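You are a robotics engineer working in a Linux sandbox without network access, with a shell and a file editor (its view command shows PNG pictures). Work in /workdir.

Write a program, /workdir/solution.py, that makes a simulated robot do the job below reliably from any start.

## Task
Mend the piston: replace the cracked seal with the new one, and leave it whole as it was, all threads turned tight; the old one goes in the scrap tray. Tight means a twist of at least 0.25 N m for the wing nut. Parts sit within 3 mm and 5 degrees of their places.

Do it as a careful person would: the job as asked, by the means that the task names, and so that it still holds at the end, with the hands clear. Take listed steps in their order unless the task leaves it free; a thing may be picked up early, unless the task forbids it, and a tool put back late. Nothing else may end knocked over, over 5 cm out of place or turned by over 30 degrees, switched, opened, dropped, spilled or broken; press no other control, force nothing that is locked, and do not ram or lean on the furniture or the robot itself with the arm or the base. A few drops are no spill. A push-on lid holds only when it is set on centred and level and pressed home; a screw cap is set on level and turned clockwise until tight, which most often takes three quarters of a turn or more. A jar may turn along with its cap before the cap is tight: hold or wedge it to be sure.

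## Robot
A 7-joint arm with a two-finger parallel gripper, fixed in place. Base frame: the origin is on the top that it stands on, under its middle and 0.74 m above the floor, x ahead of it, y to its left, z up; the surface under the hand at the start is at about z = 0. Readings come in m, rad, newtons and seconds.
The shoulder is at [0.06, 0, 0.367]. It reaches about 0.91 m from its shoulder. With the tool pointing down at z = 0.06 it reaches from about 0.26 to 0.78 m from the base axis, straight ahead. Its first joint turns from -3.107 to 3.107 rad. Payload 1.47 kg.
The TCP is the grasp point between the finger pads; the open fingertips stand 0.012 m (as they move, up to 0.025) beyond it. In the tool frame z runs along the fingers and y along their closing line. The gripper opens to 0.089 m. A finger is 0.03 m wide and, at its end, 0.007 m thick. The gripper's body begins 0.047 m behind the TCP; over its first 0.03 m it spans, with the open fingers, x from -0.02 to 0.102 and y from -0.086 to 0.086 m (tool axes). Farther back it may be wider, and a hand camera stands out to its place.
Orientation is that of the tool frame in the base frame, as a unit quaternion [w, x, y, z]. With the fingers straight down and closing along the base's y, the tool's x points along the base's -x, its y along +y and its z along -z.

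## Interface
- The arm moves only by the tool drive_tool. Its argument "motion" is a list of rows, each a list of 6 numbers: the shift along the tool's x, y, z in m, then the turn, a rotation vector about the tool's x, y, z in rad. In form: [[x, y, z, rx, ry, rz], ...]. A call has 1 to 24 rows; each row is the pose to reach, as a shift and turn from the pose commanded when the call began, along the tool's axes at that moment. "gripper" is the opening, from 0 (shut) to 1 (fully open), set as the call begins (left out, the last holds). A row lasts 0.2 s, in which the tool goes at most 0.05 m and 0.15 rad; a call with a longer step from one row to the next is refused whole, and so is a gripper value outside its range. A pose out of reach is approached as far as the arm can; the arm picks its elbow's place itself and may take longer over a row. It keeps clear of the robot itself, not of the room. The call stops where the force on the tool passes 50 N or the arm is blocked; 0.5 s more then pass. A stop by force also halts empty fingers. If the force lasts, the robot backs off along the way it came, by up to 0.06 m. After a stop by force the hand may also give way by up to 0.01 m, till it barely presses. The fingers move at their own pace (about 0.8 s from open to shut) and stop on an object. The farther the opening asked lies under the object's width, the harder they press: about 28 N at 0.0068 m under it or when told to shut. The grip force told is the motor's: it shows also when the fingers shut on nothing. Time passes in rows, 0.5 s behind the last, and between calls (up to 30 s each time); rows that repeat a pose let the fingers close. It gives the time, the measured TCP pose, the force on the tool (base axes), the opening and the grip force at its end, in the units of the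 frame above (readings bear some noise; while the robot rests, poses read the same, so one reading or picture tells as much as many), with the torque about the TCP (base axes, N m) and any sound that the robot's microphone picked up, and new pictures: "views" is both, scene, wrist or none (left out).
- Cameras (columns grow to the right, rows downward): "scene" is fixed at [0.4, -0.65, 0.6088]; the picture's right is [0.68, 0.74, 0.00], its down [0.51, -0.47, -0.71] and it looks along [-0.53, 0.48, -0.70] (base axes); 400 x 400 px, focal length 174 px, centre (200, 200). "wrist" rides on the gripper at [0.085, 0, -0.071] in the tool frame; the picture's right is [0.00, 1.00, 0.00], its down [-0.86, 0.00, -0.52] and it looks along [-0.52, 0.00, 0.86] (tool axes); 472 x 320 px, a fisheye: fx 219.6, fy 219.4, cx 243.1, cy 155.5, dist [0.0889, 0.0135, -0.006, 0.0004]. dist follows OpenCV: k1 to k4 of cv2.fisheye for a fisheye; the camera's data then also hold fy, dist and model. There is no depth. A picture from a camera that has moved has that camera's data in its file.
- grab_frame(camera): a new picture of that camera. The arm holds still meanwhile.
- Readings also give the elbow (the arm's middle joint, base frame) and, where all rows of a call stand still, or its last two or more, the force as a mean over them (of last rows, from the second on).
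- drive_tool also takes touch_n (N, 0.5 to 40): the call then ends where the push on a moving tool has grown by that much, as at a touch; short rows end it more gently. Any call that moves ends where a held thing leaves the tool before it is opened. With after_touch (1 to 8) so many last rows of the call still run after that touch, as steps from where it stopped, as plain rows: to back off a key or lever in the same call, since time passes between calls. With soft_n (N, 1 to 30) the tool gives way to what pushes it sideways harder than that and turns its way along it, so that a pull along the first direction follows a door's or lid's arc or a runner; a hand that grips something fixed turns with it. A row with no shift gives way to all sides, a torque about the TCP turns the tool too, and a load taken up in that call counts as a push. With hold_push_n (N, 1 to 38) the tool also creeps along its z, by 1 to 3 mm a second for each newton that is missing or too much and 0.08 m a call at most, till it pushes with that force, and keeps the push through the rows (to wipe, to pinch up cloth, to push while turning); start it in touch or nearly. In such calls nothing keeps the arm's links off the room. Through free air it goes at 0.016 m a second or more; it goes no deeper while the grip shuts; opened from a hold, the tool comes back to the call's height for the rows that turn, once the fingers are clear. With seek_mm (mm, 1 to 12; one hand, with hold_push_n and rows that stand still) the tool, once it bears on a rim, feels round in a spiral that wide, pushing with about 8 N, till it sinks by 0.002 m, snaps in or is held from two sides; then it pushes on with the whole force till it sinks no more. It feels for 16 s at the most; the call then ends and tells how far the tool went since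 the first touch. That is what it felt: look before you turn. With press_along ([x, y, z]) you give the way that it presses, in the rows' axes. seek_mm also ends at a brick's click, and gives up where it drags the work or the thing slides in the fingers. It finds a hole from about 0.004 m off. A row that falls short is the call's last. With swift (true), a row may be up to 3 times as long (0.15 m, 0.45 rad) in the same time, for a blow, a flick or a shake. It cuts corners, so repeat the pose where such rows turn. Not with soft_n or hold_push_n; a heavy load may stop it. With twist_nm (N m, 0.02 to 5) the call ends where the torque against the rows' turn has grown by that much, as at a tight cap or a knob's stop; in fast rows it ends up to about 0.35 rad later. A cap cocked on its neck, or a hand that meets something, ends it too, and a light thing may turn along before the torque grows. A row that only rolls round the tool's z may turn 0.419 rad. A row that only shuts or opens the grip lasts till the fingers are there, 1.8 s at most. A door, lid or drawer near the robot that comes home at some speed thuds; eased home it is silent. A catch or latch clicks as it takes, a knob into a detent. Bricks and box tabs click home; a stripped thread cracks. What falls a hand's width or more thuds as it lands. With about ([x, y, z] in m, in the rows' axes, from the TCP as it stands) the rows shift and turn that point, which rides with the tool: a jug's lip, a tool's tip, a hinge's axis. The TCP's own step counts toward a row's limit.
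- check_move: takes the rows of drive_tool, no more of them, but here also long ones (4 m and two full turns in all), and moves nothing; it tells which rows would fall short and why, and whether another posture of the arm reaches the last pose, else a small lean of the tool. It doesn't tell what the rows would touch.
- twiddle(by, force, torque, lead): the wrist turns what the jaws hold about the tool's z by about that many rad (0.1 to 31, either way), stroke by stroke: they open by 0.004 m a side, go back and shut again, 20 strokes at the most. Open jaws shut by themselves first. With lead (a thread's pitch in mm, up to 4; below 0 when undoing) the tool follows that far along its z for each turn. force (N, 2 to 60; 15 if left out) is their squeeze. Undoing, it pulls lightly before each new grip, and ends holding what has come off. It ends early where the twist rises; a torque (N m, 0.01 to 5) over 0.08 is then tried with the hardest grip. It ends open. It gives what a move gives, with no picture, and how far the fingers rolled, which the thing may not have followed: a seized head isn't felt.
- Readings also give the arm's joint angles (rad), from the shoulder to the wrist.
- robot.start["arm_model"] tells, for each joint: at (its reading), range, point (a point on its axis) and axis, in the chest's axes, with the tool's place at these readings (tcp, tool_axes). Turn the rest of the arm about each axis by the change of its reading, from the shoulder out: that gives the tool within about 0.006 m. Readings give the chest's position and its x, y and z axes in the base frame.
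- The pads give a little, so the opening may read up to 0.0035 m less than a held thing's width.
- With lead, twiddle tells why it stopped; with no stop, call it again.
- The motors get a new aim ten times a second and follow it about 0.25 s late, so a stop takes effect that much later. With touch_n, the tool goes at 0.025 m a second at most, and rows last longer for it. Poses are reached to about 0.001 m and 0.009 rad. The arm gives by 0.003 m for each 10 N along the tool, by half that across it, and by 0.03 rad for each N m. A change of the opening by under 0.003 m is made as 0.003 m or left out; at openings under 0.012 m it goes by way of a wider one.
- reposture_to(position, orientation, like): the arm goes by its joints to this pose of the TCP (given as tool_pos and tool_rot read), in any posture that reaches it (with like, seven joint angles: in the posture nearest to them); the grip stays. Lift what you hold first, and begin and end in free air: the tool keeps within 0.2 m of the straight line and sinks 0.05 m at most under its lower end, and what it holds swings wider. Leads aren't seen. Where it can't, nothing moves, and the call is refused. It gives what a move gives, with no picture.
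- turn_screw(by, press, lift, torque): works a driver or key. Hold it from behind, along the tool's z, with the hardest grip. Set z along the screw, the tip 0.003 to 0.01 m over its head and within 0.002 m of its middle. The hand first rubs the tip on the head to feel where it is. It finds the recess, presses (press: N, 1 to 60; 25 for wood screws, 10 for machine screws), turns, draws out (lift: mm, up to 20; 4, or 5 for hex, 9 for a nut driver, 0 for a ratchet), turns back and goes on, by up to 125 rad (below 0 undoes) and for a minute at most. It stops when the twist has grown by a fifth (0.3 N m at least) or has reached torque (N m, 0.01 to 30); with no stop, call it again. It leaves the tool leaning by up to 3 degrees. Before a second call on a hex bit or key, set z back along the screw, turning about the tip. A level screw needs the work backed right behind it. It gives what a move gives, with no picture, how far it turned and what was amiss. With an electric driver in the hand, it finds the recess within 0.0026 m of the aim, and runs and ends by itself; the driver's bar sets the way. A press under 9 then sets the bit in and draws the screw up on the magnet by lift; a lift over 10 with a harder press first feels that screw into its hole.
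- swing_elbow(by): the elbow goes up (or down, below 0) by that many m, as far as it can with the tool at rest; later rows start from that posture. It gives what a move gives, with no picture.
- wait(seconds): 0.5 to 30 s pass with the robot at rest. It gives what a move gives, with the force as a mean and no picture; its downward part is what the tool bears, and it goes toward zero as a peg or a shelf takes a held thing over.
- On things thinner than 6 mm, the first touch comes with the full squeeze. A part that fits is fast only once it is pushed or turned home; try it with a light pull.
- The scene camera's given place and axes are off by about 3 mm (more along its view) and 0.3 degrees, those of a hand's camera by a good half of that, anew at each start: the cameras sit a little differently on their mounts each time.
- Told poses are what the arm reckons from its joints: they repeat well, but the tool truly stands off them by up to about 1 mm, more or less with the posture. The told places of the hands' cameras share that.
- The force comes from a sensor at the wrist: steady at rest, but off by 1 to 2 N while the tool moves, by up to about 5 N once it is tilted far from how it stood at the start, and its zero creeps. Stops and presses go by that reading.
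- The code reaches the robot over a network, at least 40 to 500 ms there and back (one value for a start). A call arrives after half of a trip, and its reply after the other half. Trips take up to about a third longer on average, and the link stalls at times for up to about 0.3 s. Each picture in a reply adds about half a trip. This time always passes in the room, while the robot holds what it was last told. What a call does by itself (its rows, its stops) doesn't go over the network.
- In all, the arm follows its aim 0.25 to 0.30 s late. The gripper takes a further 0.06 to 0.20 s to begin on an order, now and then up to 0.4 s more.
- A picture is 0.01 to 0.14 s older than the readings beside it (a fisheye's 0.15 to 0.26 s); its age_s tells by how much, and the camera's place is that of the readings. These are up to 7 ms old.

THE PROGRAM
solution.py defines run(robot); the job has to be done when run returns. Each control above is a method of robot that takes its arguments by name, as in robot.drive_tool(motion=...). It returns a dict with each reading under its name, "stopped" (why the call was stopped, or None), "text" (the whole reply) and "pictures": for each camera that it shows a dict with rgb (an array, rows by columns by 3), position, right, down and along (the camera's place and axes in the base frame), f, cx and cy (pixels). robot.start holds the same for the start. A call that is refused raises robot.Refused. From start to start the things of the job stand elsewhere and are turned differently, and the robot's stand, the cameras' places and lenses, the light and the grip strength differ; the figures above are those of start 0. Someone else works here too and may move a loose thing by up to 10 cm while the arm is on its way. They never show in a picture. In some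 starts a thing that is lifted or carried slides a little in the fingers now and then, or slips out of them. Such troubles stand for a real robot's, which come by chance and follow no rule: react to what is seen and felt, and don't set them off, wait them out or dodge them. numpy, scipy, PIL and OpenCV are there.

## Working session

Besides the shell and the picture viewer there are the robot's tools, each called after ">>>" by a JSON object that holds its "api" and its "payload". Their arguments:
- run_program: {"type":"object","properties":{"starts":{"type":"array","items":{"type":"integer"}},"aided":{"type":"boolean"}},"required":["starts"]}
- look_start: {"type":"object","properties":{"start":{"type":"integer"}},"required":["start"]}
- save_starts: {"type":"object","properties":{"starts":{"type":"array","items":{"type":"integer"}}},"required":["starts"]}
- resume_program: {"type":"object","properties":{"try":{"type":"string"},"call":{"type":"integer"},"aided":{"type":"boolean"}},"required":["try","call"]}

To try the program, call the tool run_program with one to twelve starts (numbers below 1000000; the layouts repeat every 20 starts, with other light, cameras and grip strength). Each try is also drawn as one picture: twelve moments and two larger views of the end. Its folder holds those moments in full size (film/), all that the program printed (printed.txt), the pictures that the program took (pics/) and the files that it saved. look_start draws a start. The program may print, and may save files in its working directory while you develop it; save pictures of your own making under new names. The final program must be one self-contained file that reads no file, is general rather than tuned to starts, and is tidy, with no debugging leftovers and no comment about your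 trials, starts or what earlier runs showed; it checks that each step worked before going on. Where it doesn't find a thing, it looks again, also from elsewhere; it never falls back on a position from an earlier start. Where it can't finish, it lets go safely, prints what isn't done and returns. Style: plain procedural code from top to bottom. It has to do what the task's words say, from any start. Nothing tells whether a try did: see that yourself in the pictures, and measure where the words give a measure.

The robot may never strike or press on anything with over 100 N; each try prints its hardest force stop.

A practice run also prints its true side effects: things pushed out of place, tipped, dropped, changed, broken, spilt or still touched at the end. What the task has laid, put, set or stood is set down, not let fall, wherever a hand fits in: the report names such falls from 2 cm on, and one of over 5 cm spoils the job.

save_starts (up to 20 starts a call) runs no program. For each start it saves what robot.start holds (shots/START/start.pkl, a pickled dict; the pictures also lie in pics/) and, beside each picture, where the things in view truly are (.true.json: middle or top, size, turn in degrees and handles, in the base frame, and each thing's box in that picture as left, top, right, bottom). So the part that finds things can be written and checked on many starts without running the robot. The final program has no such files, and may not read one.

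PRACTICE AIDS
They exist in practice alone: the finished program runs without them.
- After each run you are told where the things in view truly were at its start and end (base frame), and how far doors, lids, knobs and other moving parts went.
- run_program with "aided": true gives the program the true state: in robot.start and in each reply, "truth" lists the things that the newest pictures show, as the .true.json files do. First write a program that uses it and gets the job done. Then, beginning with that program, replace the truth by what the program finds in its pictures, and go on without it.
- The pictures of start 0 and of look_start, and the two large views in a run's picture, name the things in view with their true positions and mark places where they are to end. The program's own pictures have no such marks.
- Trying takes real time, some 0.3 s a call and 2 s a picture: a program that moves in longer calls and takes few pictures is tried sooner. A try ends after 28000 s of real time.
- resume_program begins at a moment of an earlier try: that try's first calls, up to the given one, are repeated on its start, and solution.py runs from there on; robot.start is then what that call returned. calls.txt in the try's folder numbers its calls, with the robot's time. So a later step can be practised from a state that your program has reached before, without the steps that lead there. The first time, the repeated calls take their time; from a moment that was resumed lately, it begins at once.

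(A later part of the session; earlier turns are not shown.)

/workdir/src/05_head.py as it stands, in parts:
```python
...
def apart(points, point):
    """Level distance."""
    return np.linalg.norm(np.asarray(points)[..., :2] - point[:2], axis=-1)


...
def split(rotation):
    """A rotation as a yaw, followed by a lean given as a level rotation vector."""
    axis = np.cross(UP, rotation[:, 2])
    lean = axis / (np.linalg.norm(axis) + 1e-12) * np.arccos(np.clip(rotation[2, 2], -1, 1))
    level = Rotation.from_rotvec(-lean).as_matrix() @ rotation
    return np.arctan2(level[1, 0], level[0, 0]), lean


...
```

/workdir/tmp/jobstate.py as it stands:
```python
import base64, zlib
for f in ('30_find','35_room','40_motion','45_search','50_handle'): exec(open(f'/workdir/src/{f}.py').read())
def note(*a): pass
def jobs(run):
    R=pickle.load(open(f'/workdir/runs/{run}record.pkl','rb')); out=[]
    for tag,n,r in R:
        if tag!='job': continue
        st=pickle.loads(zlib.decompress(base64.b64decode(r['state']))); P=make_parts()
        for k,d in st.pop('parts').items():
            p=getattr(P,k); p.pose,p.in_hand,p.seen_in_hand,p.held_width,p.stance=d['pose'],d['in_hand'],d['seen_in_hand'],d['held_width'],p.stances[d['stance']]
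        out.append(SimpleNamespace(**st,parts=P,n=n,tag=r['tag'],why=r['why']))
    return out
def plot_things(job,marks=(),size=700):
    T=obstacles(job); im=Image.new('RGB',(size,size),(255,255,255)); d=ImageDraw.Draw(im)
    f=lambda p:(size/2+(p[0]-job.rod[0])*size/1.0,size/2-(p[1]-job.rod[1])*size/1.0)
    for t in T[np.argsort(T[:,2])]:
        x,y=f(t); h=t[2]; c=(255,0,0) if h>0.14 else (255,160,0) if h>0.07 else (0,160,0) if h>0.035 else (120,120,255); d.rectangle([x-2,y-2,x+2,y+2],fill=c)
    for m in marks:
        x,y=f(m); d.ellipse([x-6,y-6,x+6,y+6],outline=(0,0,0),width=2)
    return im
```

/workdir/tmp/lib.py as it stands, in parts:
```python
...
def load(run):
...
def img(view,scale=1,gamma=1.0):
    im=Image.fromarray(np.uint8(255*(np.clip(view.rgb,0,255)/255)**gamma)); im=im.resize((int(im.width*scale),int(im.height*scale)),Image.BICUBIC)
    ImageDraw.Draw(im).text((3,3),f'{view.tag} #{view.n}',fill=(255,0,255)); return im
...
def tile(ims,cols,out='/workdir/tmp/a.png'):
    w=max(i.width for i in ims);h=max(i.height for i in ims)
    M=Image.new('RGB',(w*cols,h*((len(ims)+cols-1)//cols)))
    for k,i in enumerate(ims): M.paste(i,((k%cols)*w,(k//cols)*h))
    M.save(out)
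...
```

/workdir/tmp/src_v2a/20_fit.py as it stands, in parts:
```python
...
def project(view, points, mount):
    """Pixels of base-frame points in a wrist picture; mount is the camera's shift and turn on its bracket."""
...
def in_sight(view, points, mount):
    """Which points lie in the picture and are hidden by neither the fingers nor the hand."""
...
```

```bash
cd /workdir && python tmp/brief.py 025_start45 "SABOTAGE valve" 40 | tail -32; echo; echo ==== 48; python tmp/brief.py 025_start48 "===== fit_on valve" 62
```

```text
SABOTAGE spreader 0 5 @192
SETBACK the part slipped out of the fingers @192
  rec[1] spreader 0 [ 176.5 -246.8 85.4] 16.5909 0.1028 0.0003
  rec[3] spreader 0 [ 312.8 -129.8 -0.6] 20.4459 0.6124 0.5786
===== scrap cracked seal @216
grip cracked seal 0.0569 0.0576 True [0. 0. 0.] @227
 T cracked seal [0.3, -0.388, 0.013] y146 t0 @235
SABOTAGE cracked seal 1 10 @236
SETBACK the part slipped out of the fingers @236
  rec[1] cracked seal 0 [ 176.2 -246.7 68.3] 0.0000 0.2138 0.0207
  rec[3] cracked seal 0 [ 299. -386.7 3.7] 0.0000 0.4344 0.6421
  rec[3] cracked seal 0 [ 299.1 -386.7 3.7] 0.0000 0.4563 0.6277
===== fit_on seal @271
grip seal 0.0295 0.0576 True [0. 0. 0.] @271
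  rec[1] seal 0 [ 77.7 -273.9 0. ] 0.0000 0.6803 0.4067
grip seal 0.0296 0.0576 True [0. 0. 0.] @276
seated seal [ 0.3 0.4 65.9] [-0.2, -1.0, 0.8] @291
  rec[1] seal 0 [ 176.5 -246.5 66. ] 0.0000 0.5971 0.3204
===== fit_on spreader @298
grip spreader 0.0304 0.0240 True [0. 0. 0.] @298
  rec[1] spreader 0 [ 313.2 -129.8 0. ] 20.1531 0.5510 0.5419
grip spreader 0.0306 0.0240 True [0. 0. 0.] @303
seated spreader [-0.3 -0.4 76.2] [-0.3, -1.0, -0.3] @317
  rec[1] spreader 0 [ 176.1 -245.8 69.2] 14.9025 0.5136 0.4159
===== fit_on valve weight @324
grip valve weight 0.0082 0.0420 False [-8. 8. 0.] @324
  rec[1] valve weight 180 [ 229.3 -214. 0. ] 0.0000 0.5717 0.2524
grip valve weight 0.0048 0.0420 True [0. 0. 0.] @327
#334 drive 711.6 [ 228.6 -213.8  184.8] y-120 l0 0.0127 [-0.1, -1.1, -0.3] 0.0 heard: thud stopped in row 6: the held thing left the tool; the commanded pose is now the measured one
 T valve weight [0.196, -0.202, 0.023] y129 t69 @334
SETBACK the part slipped out of the fingers @334
  rec[1] valve weight 0 [ 176.1 -246.9 94.3] 0.0000 0.1907 0.0051

==== 48
===== fit_on valve weight @279
grip valve weight 0.0153 0.0260 True [0. 0. 0.] @279
  rec[1] valve weight 0 [ 306.2 -556.1 0. ] 0.0000 0.5334 0.4247
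grip valve weight 0.0153 0.0260 True [0. 0. 0.] @282
 T valve weight [0.142, -0.459, 0.009] y-36 t180 @289
SABOTAGE valve weight 4 8 @290
SETBACK the part slipped out of the fingers @290
  rec[1] valve weight 0 [ 106. -389.7 93. ] 0.0000 0.1979 0.0191
  rec[3] valve weight 180 [ 1.423e+02 -4.600e+02 -1.000e-01] 0.0000 0.5269 0.5180
grip valve weight 0.0068 0.0420 True [0. 0. 0.] @310
  rec[1] valve weight 180 [ 142.3 -460.3 0. ] 0.0000 0.4529 0.4192
grip valve weight 0.0067 0.0420 True [0. 0. 0.] @313
 T valve weight [-0.179, -0.343, 0.017] y139 t180 @323
 T valve weight [-0.179, -0.342, 0.009] y139 t180 @324
set down valve weight [-179.6 -344.7 -1.8] @324
grip valve weight 0.0482 0.0420 True [0. 0. 0.] @326
  rec[1] valve weight 180 [-179.7 -343.1 0. ] 175.6670 0.6284 0.4789
 T valve weight [-0.183, -0.342, 0.022] y75 t82 @341
 T valve weight [-0.221, -0.335, 0.009] y130 t180 @343
  rec[3] valve weight 122 [-185.3 -347.8 3.2] -137.2543 0.1307 0.0469
SETBACK the valve weight has rolled away @349
  rec[1] valve weight 0 [ 106.1 -389.7 93. ] 0.0000 0.2114 0.0188
  rec[3] valve weight 180 [-221.4 -335.4 -1. ] 0.0000 0.6474 0.6014
grip valve weight 0.0114 0.0420 True [0. 0. 0.] @369
  rec[1] valve weight 180 [-221.5 -335.4 0. ] 0.0000 0.6702 0.5132
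grip valve weight 0.0113 0.0420 True [0. 0. 0.] @372
 T valve weight [-0.075, -0.374, 0.016] y79 t179 @381
 T valve weight [-0.074, -0.374, 0.009] y79 t179 @382
set down valve weight [ -74.1 -375. -0.9] @382
grip valve weight 0.0307 0.0420 True [0. 0. 0.] @384
  rec[1] valve weight 180 [ -74.3 -374.3 0. ] -49.8798 0.6523 0.3858
 T valve weight [-0.072, -0.375, 0.023] y34 t82 @396
 T valve weight [-0.042, -0.405, 0.009] y85 t180 @398
  rec[3] valve weight 122 [ -56. -393.8 5.1] 104.9469 0.1611 0.3759
SETBACK the valve weight has rolled away @404
  rec[1] valve weight 0 [ 106.1 -389.8 93.2] 0.0000 0.1993 0.0139
  rec[3] valve weight 180 [ -42.6 -406.4 -0.5] 0.0000 0.5712 0.5724
grip valve weight 0.0137 0.0420 True [0. 0. 0.] @424
 T valve weight [-0.042, -0.353, 0.009] y84 t180 @426
 T valve weight [-0.042, -0.325, 0.009] y84 t180 @427
  rec[1] valve weight 180 [ -39.9 -409.8 0. ] 0.0000 0.0427 0.0573
SETBACK the valve weight is not where it was @427
  rec[1] valve weight 0 [ 106.1 -390.1 93.4] 0.0000 0.2088 0.0178
  rec[3] valve weight 180 [ -42.5 -325.5 -0.7] 0.0000 0.6016 0.5599
grip valve weight 0.0307 0.0420 True [0. 0. 0.] @448
  rec[1] valve weight 180 [ -42.8 -325.9 0. ] 0.0000 0.6434 0.6018
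grip valve weight 0.0305 0.0420 True [0. 0. 0.] @451
 T valve weight [-0.148, -0.343, 0.017] y-120 t177 @460
 T valve weight [-0.148, -0.343, 0.009] y-120 t178 @461
set down valve weight [-149.1 -343.9 -1.1] @461
grip valve weight 0.0301 0.0420 True [0. 0. 0.] @463
  rec[1] valve weight 180 [-148.6 -343.8 0. ] 155.9318 0.5436 0.4628
 T valve weight [-0.148, -0.343, 0.009] y-120 t180 @470
 T valve weight [-0.152, -0.341, 0.023] y-113 t82 @475
 T valve weight [-0.186, -0.32, 0.009] y-124 t180 @477
  rec[3] valve weight 122 [-154.5 -340.8 3.6] -150.1050 0.1101 0.0733
SETBACK the valve weight has rolled away @483
  rec[1] valve weight 0 [ 106.1 -390. 93.7] 0.0000 0.2110 0.0165
  rec[3] valve weight 180 [-1.875e+02 -3.208e+02 -2.000e-01] 0.0000 0.6517 0.5795
grip valve weight 0.0209 0.0420 True [0. 0. 0.] @503
  rec[1] valve weight 180 [-187.8 -321.2 0. ] 0.0000 0.6995 0.5946
grip valve weight 0.0210 0.0420 True [0. 0. 0.] @506
```

```bash
cd /workdir && echo ==== 46; python tmp/brief.py 025_start46 "===== screw_on" 42; echo ==== 47;  python tmp/brief.py 025_start47 "===== scrap" 14; echo ==== 50;  python tmp/brief.py 025_start50 "===== fit_on seal" 40;  echo ==== 53;  python tmp/brief.py 025_start53 "seal is not where" 22
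```

```text
==== 46
===== screw_on wing nut @296
grip wing nut 0.0037 0.0510 True [0. 0. 0.] @296
  rec[1] wing nut 123 [ 101.5 -349. 0. ] 164.6392 0.3920 0.2621
grip wing nut 0.0039 0.0510 True [0. 0. 0.] @299
 T wing nut [0.432, -0.312, 0.017] y-11 t126 @310
 T wing nut [0.433, -0.312, 0.009] y-11 t126 @311
set down wing nut [ 432.4 -314.6 -0.7] @311
 T wing nut [0.433, -0.312, 0.009] y-11 t122 @312
grip wing nut 0.0275 0.0510 True [0. 0. 0.] @313
  rec[1] wing nut 123 [ 432.2 -315.4 0. ] -100.9585 0.4990 0.2916
grip wing nut 0.0271 0.0510 True [0. 0. 0.] @317
 T wing nut [0.432, -0.312, 0.016] y-9 t122 @326
 T wing nut [0.432, -0.311, 0.009] y-9 t122 @327
set down wing nut [ 4.318e+02 -3.143e+02 -3.000e-01] @327
grip wing nut 0.0273 0.0510 True [0. 0. 0.] @329
  rec[1] wing nut 123 [ 431.6 -314.4 0. ] -99.9137 0.5117 0.3150
grip wing nut 0.0271 0.0510 True [0. 0. 0.] @333
 T wing nut [0.432, -0.311, 0.016] y-9 t122 @342
 T wing nut [0.433, -0.311, 0.009] y-9 t122 @343
set down wing nut [ 432.2 -314.4 -0. ] @343
grip wing nut 0.0271 0.0510 True [0. 0. 0.] @345
  rec[1] wing nut 123 [ 432.1 -314.7 0. ] -99.5859 0.4937 0.2648
grip wing nut 0.0268 0.0510 True [0. 0. 0.] @349
 T wing nut [0.433, -0.311, 0.016] y-9 t122 @358
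 T wing nut [0.433, -0.311, 0.009] y-9 t122 @359
set down wing nut [ 4.322e+02 -3.143e+02 2.000e-01] @359
grip wing nut 0.0272 0.0510 True [0. 0. 0.] @361
  rec[1] wing nut 123 [ 431.9 -314.5 0. ] -99.7116 0.5177 0.2769
grip wing nut 0.0271 0.0510 True [0. 0. 0.] @365
 T wing nut [0.432, -0.312, 0.016] y-9 t122 @374
 T wing nut [0.432, -0.312, 0.009] y-9 t122 @375
set down wing nut [ 4.316e+02 -3.148e+02 -1.000e-01] @375
grip wing nut 0.0269 0.0510 True [0. 0. 0.] @377
  rec[1] wing nut 123 [ 430.6 -314.7 0. ] -99.3071 0.4755 0.2885
grip wing nut 0.0261 0.0510 True [0. 0. 0.] @381
 T wing nut [0.432, -0.312, 0.016] y-9 t121 @390
 T wing nut [0.432, -0.312, 0.009] y-9 t122 @391
set down wing nut [ 4.316e+02 -3.148e+02 -3.000e-01] @391
grip wing nut 0.0269 0.0510 True [0. 0. 0.] @393
  rec[1] wing nut 123 [ 431.8 -315.1 0. ] -100.0643 0.5176 0.3082
grip wing nut 0.0267 0.0510 True [0. 0. 0.] @397
 T wing nut [0.432, -0.311, 0.016] y-9 t122 @406
==== 47
===== scrap cracked seal @166
grip cracked seal 0.0568 0.0576 True [0. 0. 0.] @177
 T cracked seal [0.229, -0.594, 0.026] y-32 t139 @185
SABOTAGE cracked seal 1 10 @186
SETBACK the part slipped out of the fingers @186
  rec[1] cracked seal 0 [ 141.5 -495.2 68.2] 0.0000 0.2522 0.0148
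  rec[24] cracked seal 0 [ 67.7 -438.5 2.5] 0.0000 0.5420 0.0015
  rec[3] cracked seal 98 [ 86. -480. 0.9] 161.8476 0.1896 0.1303
  rec[3] cracked seal 98 [ 246.9 -218.5 -3. ] -135.4812 0.2146 0.0234
SETBACK the cracked seal is not to be seen @275
  rec[1] cracked seal 0 [ 141.5 -495.1 68.2] 0.0000 0.2538 0.0170
  rec[24] cracked seal 0 [ 67.8 -438.5 1.8] 0.0000 0.5296 0.0019
  rec[6] cracked seal 98 [ 88.3 -472.2 1.7] -54.4466 0.1885 0.1153
SETBACK the cracked seal is not to be seen @363
==== 50
===== fit_on seal @271
grip seal 0.0306 0.0576 True [0. 0. 0.] @271
  rec[1] seal 0 [ 29. -304.5 0. ] 0.0000 0.6195 0.5444
grip seal 0.0305 0.0576 True [0. 0. 0.] @274
 T seal [-0.124, -0.13, 0.009] y152 t180 @281
SABOTAGE seal 1 4 @282
SETBACK the part slipped out of the fingers @282
  rec[1] seal 0 [ 70.4 -424.1 68.4] 0.0000 0.2273 0.0023
  rec[15] seal 0 [ 238.9 -623.1 3.2] 0.0000 0.3611 0.0001
SETBACK the seal is not to be seen @344
  rec[1] seal 0 [ 70.4 -424. 67.7] 0.0000 0.2219 0.0028
  rec[3] seal 180 [-123.4 -129.6 -1.2] 0.0000 0.2848 0.2919
grip seal 0.0080 0.0570 False [ 8. -8. 0.] @364
  rec[1] seal 180 [-124.3 -130. 0. ] 0.0000 0.3271 0.5571
grip seal 0.0079 0.0570 False [ 8. -8. 0.] @367
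#369 drive 804.7 [-126.7 -132.6   56.7] y45 l11 0.0768 [-0.9, 0.0, 0.9] 0.0 out of reach, approached as far as the arm can: row 1 (row 1: the arm would meet the robot's body; short by 0.004 
SETBACK the fingers met something on the way to the seal @369
  rec[1] seal 0 [ 70.3 -424. 68.2] 0.0000 0.2099 0.0025
  rec[6] seal 180 [-123.5 -129.7 -0.5] 0.0000 0.2384 0.2884
 T leaflet [-0.18, -0.573, 0.133] y151 t0 @399
  rec[12] seal 0 [ 239. -623.3 3.4] 0.0000 0.3531 0.0001
SETBACK the seal is not to be seen @444
  rec[1] seal 0 [ 70.3 -423.8 68.1] 0.0000 0.2332 0.0030
  rec[3] seal 180 [-123.9 -129.4 1.3] 0.0000 0.3066 0.2790
drag seal 0.0091 [-15.5 -47.6 2. ] @467
#470 drive 1064.1 [-123.3 -135.4  121.2] y90 l15 0.07 [-0.6, -0.2, 0.8] -0.01 out of reach, approached as far as the arm can: row 3 (row 3: the arm would meet the robot's body; short by 0.02
SETBACK the hand did not get where it was sent @470
  rec[1] seal 0 [ 70.3 -424. 68.1] 0.0000 0.2277 0.0022
  rec[3] seal 180 [-122.5 -129.5 -2.7] 0.0000 0.3179 0.2881
grip seal 0.0086 0.0570 False [ 8. -8. 0.] @491
  rec[1] seal 180 [-124. -129.9 0. ] 0.0000 0.4127 0.5543
grip seal 0.0089 0.0570 False [ 8. -8. 0.] @494
#496 drive 1130.3 [-127.  -133.3   57. ] y45 l11 0.0768 [-0.3, 0.1, 0.8] 0.0 out of reach, approached as far as the arm can: row 1 (row 1: the arm would meet the robot's body; short by 0.004
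SETBACK the fingers met something on the way to the seal @496
  rec[1] seal 0 [ 70.3 -424. 68.3] 0.0000 0.2287 0.0038
  rec[15] seal 0 [ 239. -623.2 3.1] 0.0000 0.3446 0.0001
SETBACK the seal is not to be seen @559
  rec[1] seal 0 [ 70.3 -424. 67.7] 0.0000 0.2252 0.0041
  rec[3] seal 180 [-1.238e+02 -1.297e+02 -1.000e-01] 0.0000 0.2990 0.2966
drag seal 0.0092 [-15.5 -47.6 2. ] @582
==== 53
SETBACK the seal is not where it was @268
  rec[1] seal 0 [ 176.2 -459.4 67.8] 0.0000 0.2307 0.0031
  rec[3] seal 0 [ 352.4 -386. 1. ] 0.0000 0.7229 0.5473
grip seal 0.0339 0.0576 True [0. 0. 0.] @289
  rec[1] seal 0 [ 352.3 -385.8 0. ] 0.0000 0.6654 0.4856
grip seal 0.0337 0.0576 True [0. 0. 0.] @292
seated seal [ 0.3 0.3 65.9] [-0.7, -2.5, -0.7] @307
  rec[1] seal 0 [ 176.6 -459.2 66.5] 0.0000 0.5614 0.4130
===== fit_on spreader @314
grip spreader -0.0027 0.0470 False [0. 0. 0.] @314
drag spreader 0.0117 [-15.5 47.6 2. ] @314
 T spreader [0.132, -0.337, 0.019] y-44 t119 @323
 T spreader [0.134, -0.339, 0.017] y-51 t120 @324
#328 drive 733.7 [ 133.1 -339.3  243.1] y-173 l12 0.0885 [-0.2, 0.5, -0.1] 0.01 out of reach, approached as far as the arm can: row 15 (row 15: joint 1 at its end (1 is at the shoulder); sho
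SETBACK the hand did not get where it was sent @328
  rec[1] spreader 0 [ 176.5 -459.2 82.3] -18.3887 0.1572 0.0633
  rec[3] spreader 120 [ 134. -346.4 -1.5] 98.3355 0.4747 0.3427
grip spreader 0.0033 0.0470 True [0. 0. 0.] @354
  rec[1] spreader 120 [ 134.7 -345.7 0. ] 106.8834 0.4232 0.4804
grip spreader 0.0249 0.0470 False [-11. -3. 0.] @359
#365 drive 816.7 [  64.3 -362.8  184.5] y132 l9 0.0008 [-0.1, 0.7, 0.0] -0.01 heard: thud stopped in row 4: the held thing left the tool; the commanded pose is now the measured one
 T spreader [0.147, -0.203, 0.013] y22 t0 @365
```

```bash
cd /workdir && grep -h "left the tool" runs/01[3478]_*/log.txt runs/02[345]_*/log.txt | grep -v "l0 0.019[0-9] \|l0 0.036" | awk '{$1=$1};1' | cut -c1-75 | head -40; echo; grep -n -B8 "SETBACK row 1" runs/025_start53/log.txt | cut -c1-260;  grep -n -B5 "#328 " runs/025_start53/log.txt | cut -c1-300; echo; grep -v "^spots" runs/025_start45/log.txt | awk '/#34[0-9] /{f=1} f' | grep -v "^   #3[45]" | head -16 | cut -c1-220; grep -B4 -A1 "T leaflet\|truth leaflet" runs/025_start50/log.txt | head -20 | cut -c1-200
```

```text
#108 drive 257.1 [ 141.3 -423.5 144.4] y105 0.0097 [-0.2, 0.2, -0.2] 0.01 s
#89 drive 209.3 [ 225.9 -438. 185.1] y164 0.0 [0.0, -0.2, -0.5] 0.0 stopped
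#134 drive 317.2 [ 177.1 -460.5 132.2] y105 0.0097 [1.0, 0.0, -0.1] -0.01 s
#150 drive 346.0 [ 176.7 -459.1 127.8] y105 0.0097 [0.1, -0.1, 0.1] -0.03 s
#260 drive 556.7 [ 244.9 -671.3 147.2] y120 0.0 [0.0, -0.2, -0.4] -0.01 sto
#98 drive 233.8 [ 141. -353.4 185.2] y-176 0.0 [-0.1, -0.1, 0.3] -0.01 stop
#130 drive 288.9 [ 140.6 -353.7 178.8] y105 0.0 [-0.1, -0.4, 0.3] 0.0 stopp
#321 drive 603.2 [ 143.1 -353.3 181.4] y-4 0.0 [0.3, 0.3, 0.6] 0.02 stopped
#279 drive 550.1 [ 56.9 -297. 123.3] y93 0.0 [0.6, 0.1, -0.3] 0.0 stopped i
#221 drive 445.2 [ -17.9 -292.4 131.9] y60 0.0 [0.9, 0.1, -0.7] -0.03 stopp
#255 drive 500.6 [ -17.4 -292.3 145.6] y90 0.0 [0.7, 0.1, -1.1] -0.01 stopp
#266 drive 538.7 [ 196.4 -314.9 185.2] y89 0.0 [0.2, 0.7, 0.3] -0.01 heard:
#243 drive 590.3 [ 260.3 -408.5 185. ] y118 0.0 [-0.3, 0.2, -0.8] 0.02 hear
#77 drive 705.6 [ 287.9 -326.2 155.7] y146 l0 0.0 [-0.3, 1.1, 0.3] -0.01 st
#163 drive 374.7 [-124.6 -334.3 184.4] y60 l0 0.0 [-0.3, 1.7, 0.7] 0.0 hear
#161 drive 367.0 [ 141.3 -353.5 139.2] y105 l0 0.0096 [0.4, 0.0, 0.2] 0.04 
#246 drive 524.7 [ 261.8 -219.1 167.4] y121 l0 0.0 [0.6, 0.0, 0.5] -0.01 st
#276 drive 580.1 [ 259.9 -222.8 185.3] y138 l0 0.0 [0.2, -0.2, 0.0] -0.01 h
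#302 drive 638.2 [ 161.5 -347.1 39.3] y135 l28 0.0 [0.1, -2.5, -0.7] 0.12 s
#119 drive 303.9 [449. 98.9 191.8] y109 l0 0.0 [0.0, -0.3, -0.4] 0.01 stopp
#340 drive 745.8 [523.2 309. 152.6] y-109 l0 0.0 [-0.2, 0.1, -0.6] -0.01 st
#334 drive 711.6 [ 228.6 -213.8 184.8] y-120 l0 0.0127 [-0.1, -1.1, -0.3] 0
#365 drive 816.7 [ 64.3 -362.8 184.5] y132 l9 0.0008 [-0.1, 0.7, 0.0] -0.01
#452 drive 1002.5 [ 221.7 -340.7 185.4] y120 l0 0.0 [-0.3, 0.6, -0.1] 0.01 
#483 drive 1062.9 [ 196.8 -349.4 136.1] y30 l0 0.0 [-0.2, 0.8, -0.3] -0.01 

485-   #360 drive 806.0 [ 132.8 -341.5   68.9] y107 l12 0.0663 [-0.5, 0.4, -0.3] 0.01 
486-   #361 drive 808.0 [ 134.  -340.8   40.6] y107 l12 0.0667 [-0.3, 0.4, -0.3] 0.02 
487-   #362 drive 809.9 [ 133.8 -341.2   40.6] y107 l12 0.0468 [-0.3, 0.0, 0.5] 0.02 
488-   #363 drive 810.8 [ 133.8 -341.2   40.6] y107 l12 0.0468 [-0.2, 0.0, 0.8] 0.01 
489-   #364 drive 812.9 [ 133.7 -341.6  185.1] y107 l12 0.0468 [0.0, 0.5, -1.5] -0.01 
490-      truth spreader [0.134, -0.339, 0.162] -52.0000 120 [-7.  -1.1 22.2]
491-   #365 drive 816.7 [  64.3 -362.8  184.5] y132 l9 0.0008 [-0.1, 0.7, 0.0] -0.01 heard: thud stopped in row 4: the held thing left the tool; the commanded pose is now the measured one
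492-      truth spreader [0.147, -0.203, 0.013] 22.0000 0 
493:SETBACK row 1 steps farther than a row can; nothing moved
437-   #324 drive 724.7 [ 132.5 -332.4   33. ] y90 l29 0.0605 [-0.4, 0.4, -0.1] 0.02 
438-      truth spreader [0.134, -0.339, 0.017] -51.0000 120 [-2.  -1.6 17.2]
439-   #325 drive 726.9 [ 132.3 -332.4  184.8] y90 l29 0.0608 [-0.4, 0.4, 0.0] 0.03 
440-   #326 drive 728.7 [ 131.7 -332.7  330.3] y90 l29 0.0605 [-0.2, 0.5, -0.1] 0.03 
441-   #327 drive 729.9 [ 131.6 -332.6  330.8] y90 l29 0.0608 [-0.4, 0.4, -0.2] 0.03 
442:   #328 drive 733.7 [ 133.1 -339.3  243.1] y-173 l12 0.0885 [-0.2, 0.5, -0.1] 0.01 out of reach, approached as far as the arm can: row 15 (row 15: joint 1 at its end (1 is at the shoulder); short by 0.004 m and 0.07 rad)

recognise valve weight 0 [ 176.1 -246.9   94.3] 0.0000 0.1907 0.0051
spot tray [ 286.5 -397.     0. ] 0.6051
recognise valve weight 0 [ 341.4 -412.2    6.7] 0.0000 0.1802 0.6077
recognise valve weight 122 [ 347.5 -407.5    4.3] 75.2933 0.2694 0.4378
recognise valve weight 180 [ 347.7 -409.9    3.5] 0.0000 0.2204 0.5027
   #360 drive 758.0 [ 299.1 -348.7  185.4] y100 l0 0.0888 [-0.2, -0.9, -0.2] 0.0 
recognise valve weight 0 [ 280.7 -343.5    4.5] 0.0000 0.1069 0.3690
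recognise valve weight 122 [ 281.  -335.3    3.6] 107.3138 0.2563 0.1979
recognise valve weight 180 [ 287.2 -340.8    3.3] 0.0000 0.1674 0.3558
   #361 drive 761.7 [ 273.7 -412.3  184.9] y161 l0 0.0888 [-0.2, -0.8, -0.4] 0.02 
   #362 drive 762.5 [ 273.5 -412.   184.7] y161 l1 0.0888 [-0.2, -0.8, -0.4] 0.02 
   #363 drive 765.4 [ 273.6 -411.8  184.7] y80 l0 0.0888 [-0.2, -0.9, -0.3] 0.01 
   #364 drive 766.3 [ 273.7 -411.6  184.6] y80 l0 0.0888 [-0.3, -0.8, -0.2] 0.01 
recognise valve weight 0 [ 288.8 -401.2    5.7] 0.0000 0.1419 0.3397
recognise valve weight 122 [ 293.2 -404.     0.5] -106.2506 0.2113 0.2894
recognise valve weight 180 [ 291.  -393.6    4.2] 0.0000 0.1847 0.1824
recognise seal 0 [-347.9 -664.2    4.2] 0.0000 0.0722 0.0000
recognise seal 98 [-365.4 -670.5    3.4] -135.7022 0.2381 0.0003
recognise seal 180 [-347.2 -661.5    2. ] 0.0000 0.0789 0.0000
   #399 drive 899.6 [-356.7 -651.8  330.5] y-12 l20 0.0888 [-0.3, -0.2, 0.6] 0.01 
      truth leaflet [-0.18, -0.573, 0.133] 151.0000 0 
   #400 drive 904.6 [ -27.1 -500.3  328.8] y140 l7 0.0888 [-0.5, 0.1, 0.2] 0.02 
```

```bash
cd /workdir && python - <<'EOF'
exec(open('/workdir/tmp/lib.py').read()); exec(open('/workdir/tmp/jobstate.py').read())
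ims=[]
for run,n,m in (('025_start46/',296,(0.432,-0.312)),('025_start50/',380,(-0.124,-0.13)),('025_start45/',340,(0.196,-0.202))):
    job=[j for j in jobs(run) if j.n>=n][0]; ims.append(plot_things(job,[m,(0.06,0)],size=460))
for run,n in (('025_start46/',170),('025_start50/',380),('025_start45/',345)):
    V,mount,rod=load(run); ims.append(img([v for v in V if v.n>=n and v.tool[0][2]>0.36][1],0.97))
tile(ims,3)
EOF
```

```text
(no output)
```

View /workdir/tmp/a.png

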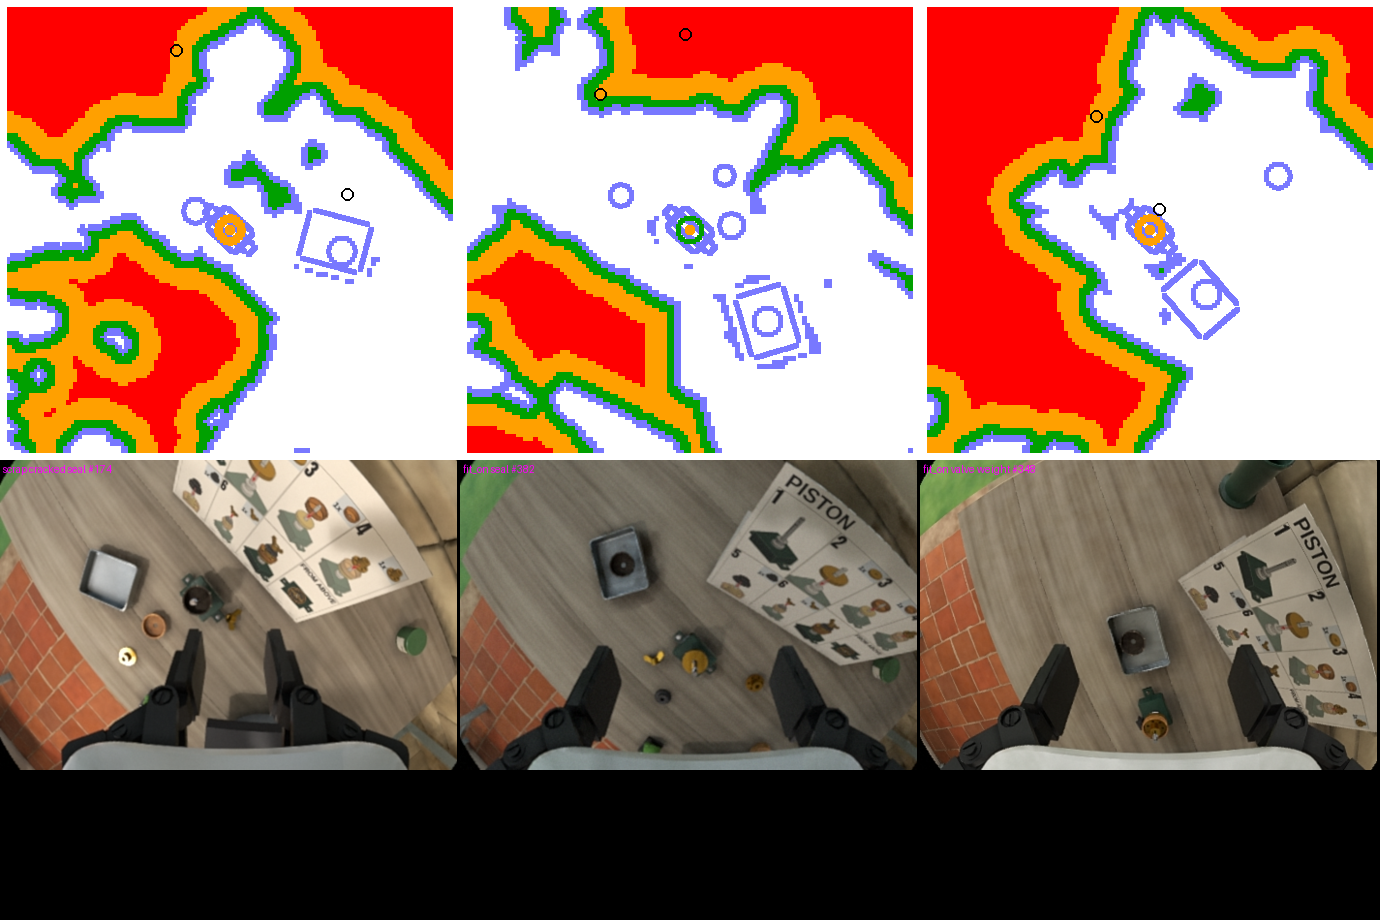

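```bash
cd /workdir && cat > tmp/recstat.py <<'EOF'
import sys,re,glob,os
exec(open('/workdir/tmp/lib.py').read())
rows=[]
for p in sorted(glob.glob('runs/02[4-9]*/log.txt')+glob.glob('runs/0[3-9]*/log.txt')):
    run=p.split('/')[1]
    if len(sys.argv)>1 and run[:3] not in sys.argv[1:]: continue
    R=pickle.load(open(f'runs/{run}/record.pkl','rb')); T={}; hist=[]
    for tag,n,r in R:
        if tag in('job','mount'): continue
        T={**T,**{t['name']:t for t in r.get('truth',[]) if 'centre' in t}}; hist.append((n,T,r['tool_pos'][2]))
    call=0; least=None; k=0
    for l in open(p):
        m=re.match(r'\s+#(\d+)',l)
        if m: call=int(m.group(1)); continue
        if l.startswith('stack'): least=0.72*float(l.split()[-1])
        m=re.match(r'recognise (.*?) (\d+) \[(.*?)\] (\S+) (\S+) (\S+)',l)
        if m and least:
            while k+1<len(hist) and hist[k+1][0]<=call: k+=1
            name,tilt,pos=m.group(1),int(m.group(2)),np.array(m.group(3).split(),float)/1000
            t=hist[k][1].get(name); d=apart(np.array(t['centre']),pos) if t else 9
            if pos[2]>0.05 or hist[k][2]<0.15: continue
            lab='true' if d<0.012 and abs(t['tilt']-tilt)<8 else 'near' if d<0.035 else 'false'
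            rows.append((name,tilt,lab,float(m.group(5))/least,float(m.group(6)),float(m.group(5)),run,call))
for key in sorted({r[:2] for r in rows}):
    tr=sorted(r[3:5] for r in rows if r[:2]==key and r[2]=='true'); fa=sorted((r[3:5] for r in rows if r[:2]==key and r[2]=='false' and r[4]>0.1),reverse=True)
    f=lambda L:' '.join('%.2f/%.2f'%x for x in L)
    print(key,len(tr),'TRUE',f(tr[:5]),' mintint %.2f'%min([x[1] for x in tr] or [0]),'| FALSE',len(fa),f(fa[:6]))
EOF
python tmp/recstat.py
```

```text
('cracked seal', 0) 35 TRUE 1.11/0.54 1.11/0.57 1.12/0.56 1.12/0.43 1.17/0.58  mintint 0.35 | FALSE 19 0.48/0.13 0.44/0.20 0.43/0.21 0.41/0.13 0.41/0.19 0.40/0.20
('cracked seal', 98) 0 TRUE   mintint 0.00 | FALSE 14 0.94/0.20 0.92/0.21 0.87/0.17 0.87/0.20 0.86/0.20 0.85/0.20
('cracked seal', 180) 6 TRUE 1.18/0.50 1.28/0.50 1.46/0.38 1.65/0.42 1.94/0.52  mintint 0.38 | FALSE 20 0.96/0.14 0.62/0.15 0.60/0.15 0.59/0.14 0.59/0.15 0.58/0.15
('seal', 0) 22 TRUE 1.97/0.50 1.97/0.58 1.97/0.51 2.02/0.57 2.02/0.32  mintint 0.29 | FALSE 0 
('seal', 98) 0 TRUE   mintint 0.00 | FALSE 0 
('seal', 180) 9 TRUE 0.85/0.29 0.85/0.29 0.92/0.30 0.94/0.30 1.02/0.29  mintint 0.28 | FALSE 0 
('spreader', 0) 12 TRUE 1.54/0.55 1.55/0.51 1.81/0.58 1.89/0.62 1.92/0.63  mintint 0.51 | FALSE 0 
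('spreader', 120) 9 TRUE 1.35/0.51 1.37/0.49 1.39/0.45 1.41/0.38 1.45/0.48  mintint 0.34 | FALSE 0 
('spreader', 180) 0 TRUE   mintint 0.00 | FALSE 0 
('valve weight', 0) 16 TRUE 1.64/0.60 1.65/0.60 1.65/0.60 1.70/0.58 1.74/0.62  mintint 0.57 | FALSE 122 0.91/0.66 0.71/0.10 0.71/0.11 0.68/0.26 0.66/0.23 0.66/0.23
('valve weight', 122) 1 TRUE 2.31/0.55  mintint 0.55 | FALSE 135 1.31/0.61 1.18/0.31 1.13/0.36 1.11/0.35 1.11/0.13 1.10/0.35
('valve weight', 180) 12 TRUE 0.33/0.06 1.71/0.52 1.85/0.57 1.90/0.56 1.93/0.59  mintint 0.06 | FALSE 122 2.03/0.57 1.07/0.12 0.97/0.12 0.88/0.27 0.84/0.39 0.78/0.42
('wing nut', 0) 7 TRUE 1.66/0.41 1.73/0.43 1.76/0.43 1.81/0.41 1.99/0.43  mintint 0.41 | FALSE 0 
('wing nut', 96) 15 TRUE 1.17/0.43 1.20/0.42 1.22/0.45 1.22/0.30 1.26/0.36  mintint 0.30 | FALSE 0 
('wing nut', 123) 8 TRUE 1.60/0.36 1.81/0.40 1.82/0.31 1.82/0.39 1.83/0.31  mintint 0.27 | FALSE 0 
('wing nut', 180) 2 TRUE 1.74/0.44 1.87/0.53  mintint 0.44 | FALSE 0 
```

```bash
cd /workdir && python - <<'EOF'
exec(open('/workdir/tmp/lib.py').read()); exec(open('/workdir/tmp/jobstate.py').read())
ims=[]
for run,n,p in (('025_start45/',335,(0.196,-0.202,0.02)),('025_start47/',187,(0.229,-0.594,0.026))):
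    V,mount,rod=load(run); sel=[v for v in V if v.n>=n][:60]
    sel=[v for v in sel if in_sight(v,np.array([p]),mount)[0]]
    sel=sel[:4]+sorted(sel[4:],key=lambda v:np.linalg.norm(v.place-p))[:2]
    for v in sel:
        c=project(v,np.array(p),mount).astype(int); im=img(v,1,0.8).crop((c[0]-45,c[1]-45,c[0]+45,c[1]+45)).resize((230,230),Image.BICUBIC); ImageDraw.Draw(im).text((3,3),str(v.n),fill=(255,0,255)); ims.append(im)
tile(ims,6)
EOF
grep "^spots cracked" runs/025_start47/log.txt | head -3 | tr -d '[]()' | cut -c1-200;  grep "^spots valve" runs/025_start45/log.txt | tail -3 | tr -d '[]()' | cut -c1-200; grep "^recognise cracked" runs/025_start47/log.txt | sed -n 2,4p; grep -B3 "SETBACK the hand" runs/025_start45/log.txt | head -12 | cut -c1-260
```

```text
spots cracked seal  227., -605., 0.28,  102., -528., 0.09,  234., -243., 0.08,  247., -220., 0.06,  142., -345., 0.06,  -41., -118., 0.04,  127., -365., 0.03,  -91., -660., 0.03
spots cracked seal  224., -603., 0.29,  147., -348., 0.09,   82., -490., 0.06, -136., -555., 0.05,   87., -805., 0.05,  232., -250., 0.04,  247., -225., 0.03, -126., -668., 0.03
spots cracked seal  229., -605., 0.24,   99., -523., 0.1,  229., -233., 0.06,  139., -345., 0.04,  124., -365., 0.03, -106., -910., 0.03,  -43., -118., 0.03,  107., -498., 0.02
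spots valve weight  344., -414., 0.16,  299., -349., 0.16,  189., -582., 0.14,  274., -412., 0.13,  199., -197., 0.12, 261.,   3., 0.11, 111., -37., 0.09,  154., -284., 0.08
spots valve weight  189., -207., 0.18, -261., -662., 0.17,  294., -349., 0.15, 101., -54., 0.11,   49., -102., 0.1,  151., -292., 0.1,  331., -419., 0.1, 261.,   3., 0.09
spots valve weight  341., -412., 0.17,  296., -349., 0.15,  189., -579., 0.13,  196., -197., 0.12, 111., -44., 0.12,  276., -412., 0.11, 259.,   3., 0.11, -69., -94., 0.1
recognise cracked seal 0 [ 228.3 -589.6    5.7] 0.0000 0.1504 0.4314
recognise cracked seal 98 [ 210.3 -604.9    3. ] -10.0182 0.1775 0.3337
recognise cracked seal 180 [ 232.5 -590.    -4.9] 0.0000 0.1828 0.4178
   #404 drive 867.5 [ 189.3 -205.8  329.6] y-147 l2 0.0888 [-0.7, -0.6, -0.6] 0.0 
   #405 drive 893.8 [-258.9 -663.5  333.2] y84 l11 0.0888 [-0.5, -0.6, -0.6] 0.01 
   #406 drive 900.2 [-261.1 -662.1  197.5] y84 l10 0.0888 [-0.6, -0.1, 0.5] 0.04 stopped in row 5: TOUCH
SETBACK the hand did not get where it was sent
--
recognise valve weight 180 [272.2  19.7   4.9] 0.0000 0.1696 0.0445
   #450 drive 1002.4 [258.7   4.  330.7] y-148 l13 0.0888 [-0.2, -0.7, -0.5] -0.02 
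   #451 drive 1007.7 [149.1 -29.5 330.1] y143 l5 0.0888 [-0.1, -0.5, -0.5] 0.02 out of reach, approached as far as the arm can: row 11 (row 11: the arm would meet the robot's body; short by 0.01 m and 0.105 rad)
SETBACK the hand met something on its way
   #452 drive 1008.6 [149.1 -29.5 330.1] y143 l5 0.0888 [-0.3, -0.3, -0.5] 0.02 
   #453 drive 1009.4 [149.1 -29.5 330.1] y143 l5 0.0888 [-0.1, -0.3, -0.7] 0.02 out of reach, approached as far as the arm can: row 1 (row 1: the arm would meet the robot's body; short by 0.024 m and 0.122 rad)
SETBACK the hand did not get where it was sent
```

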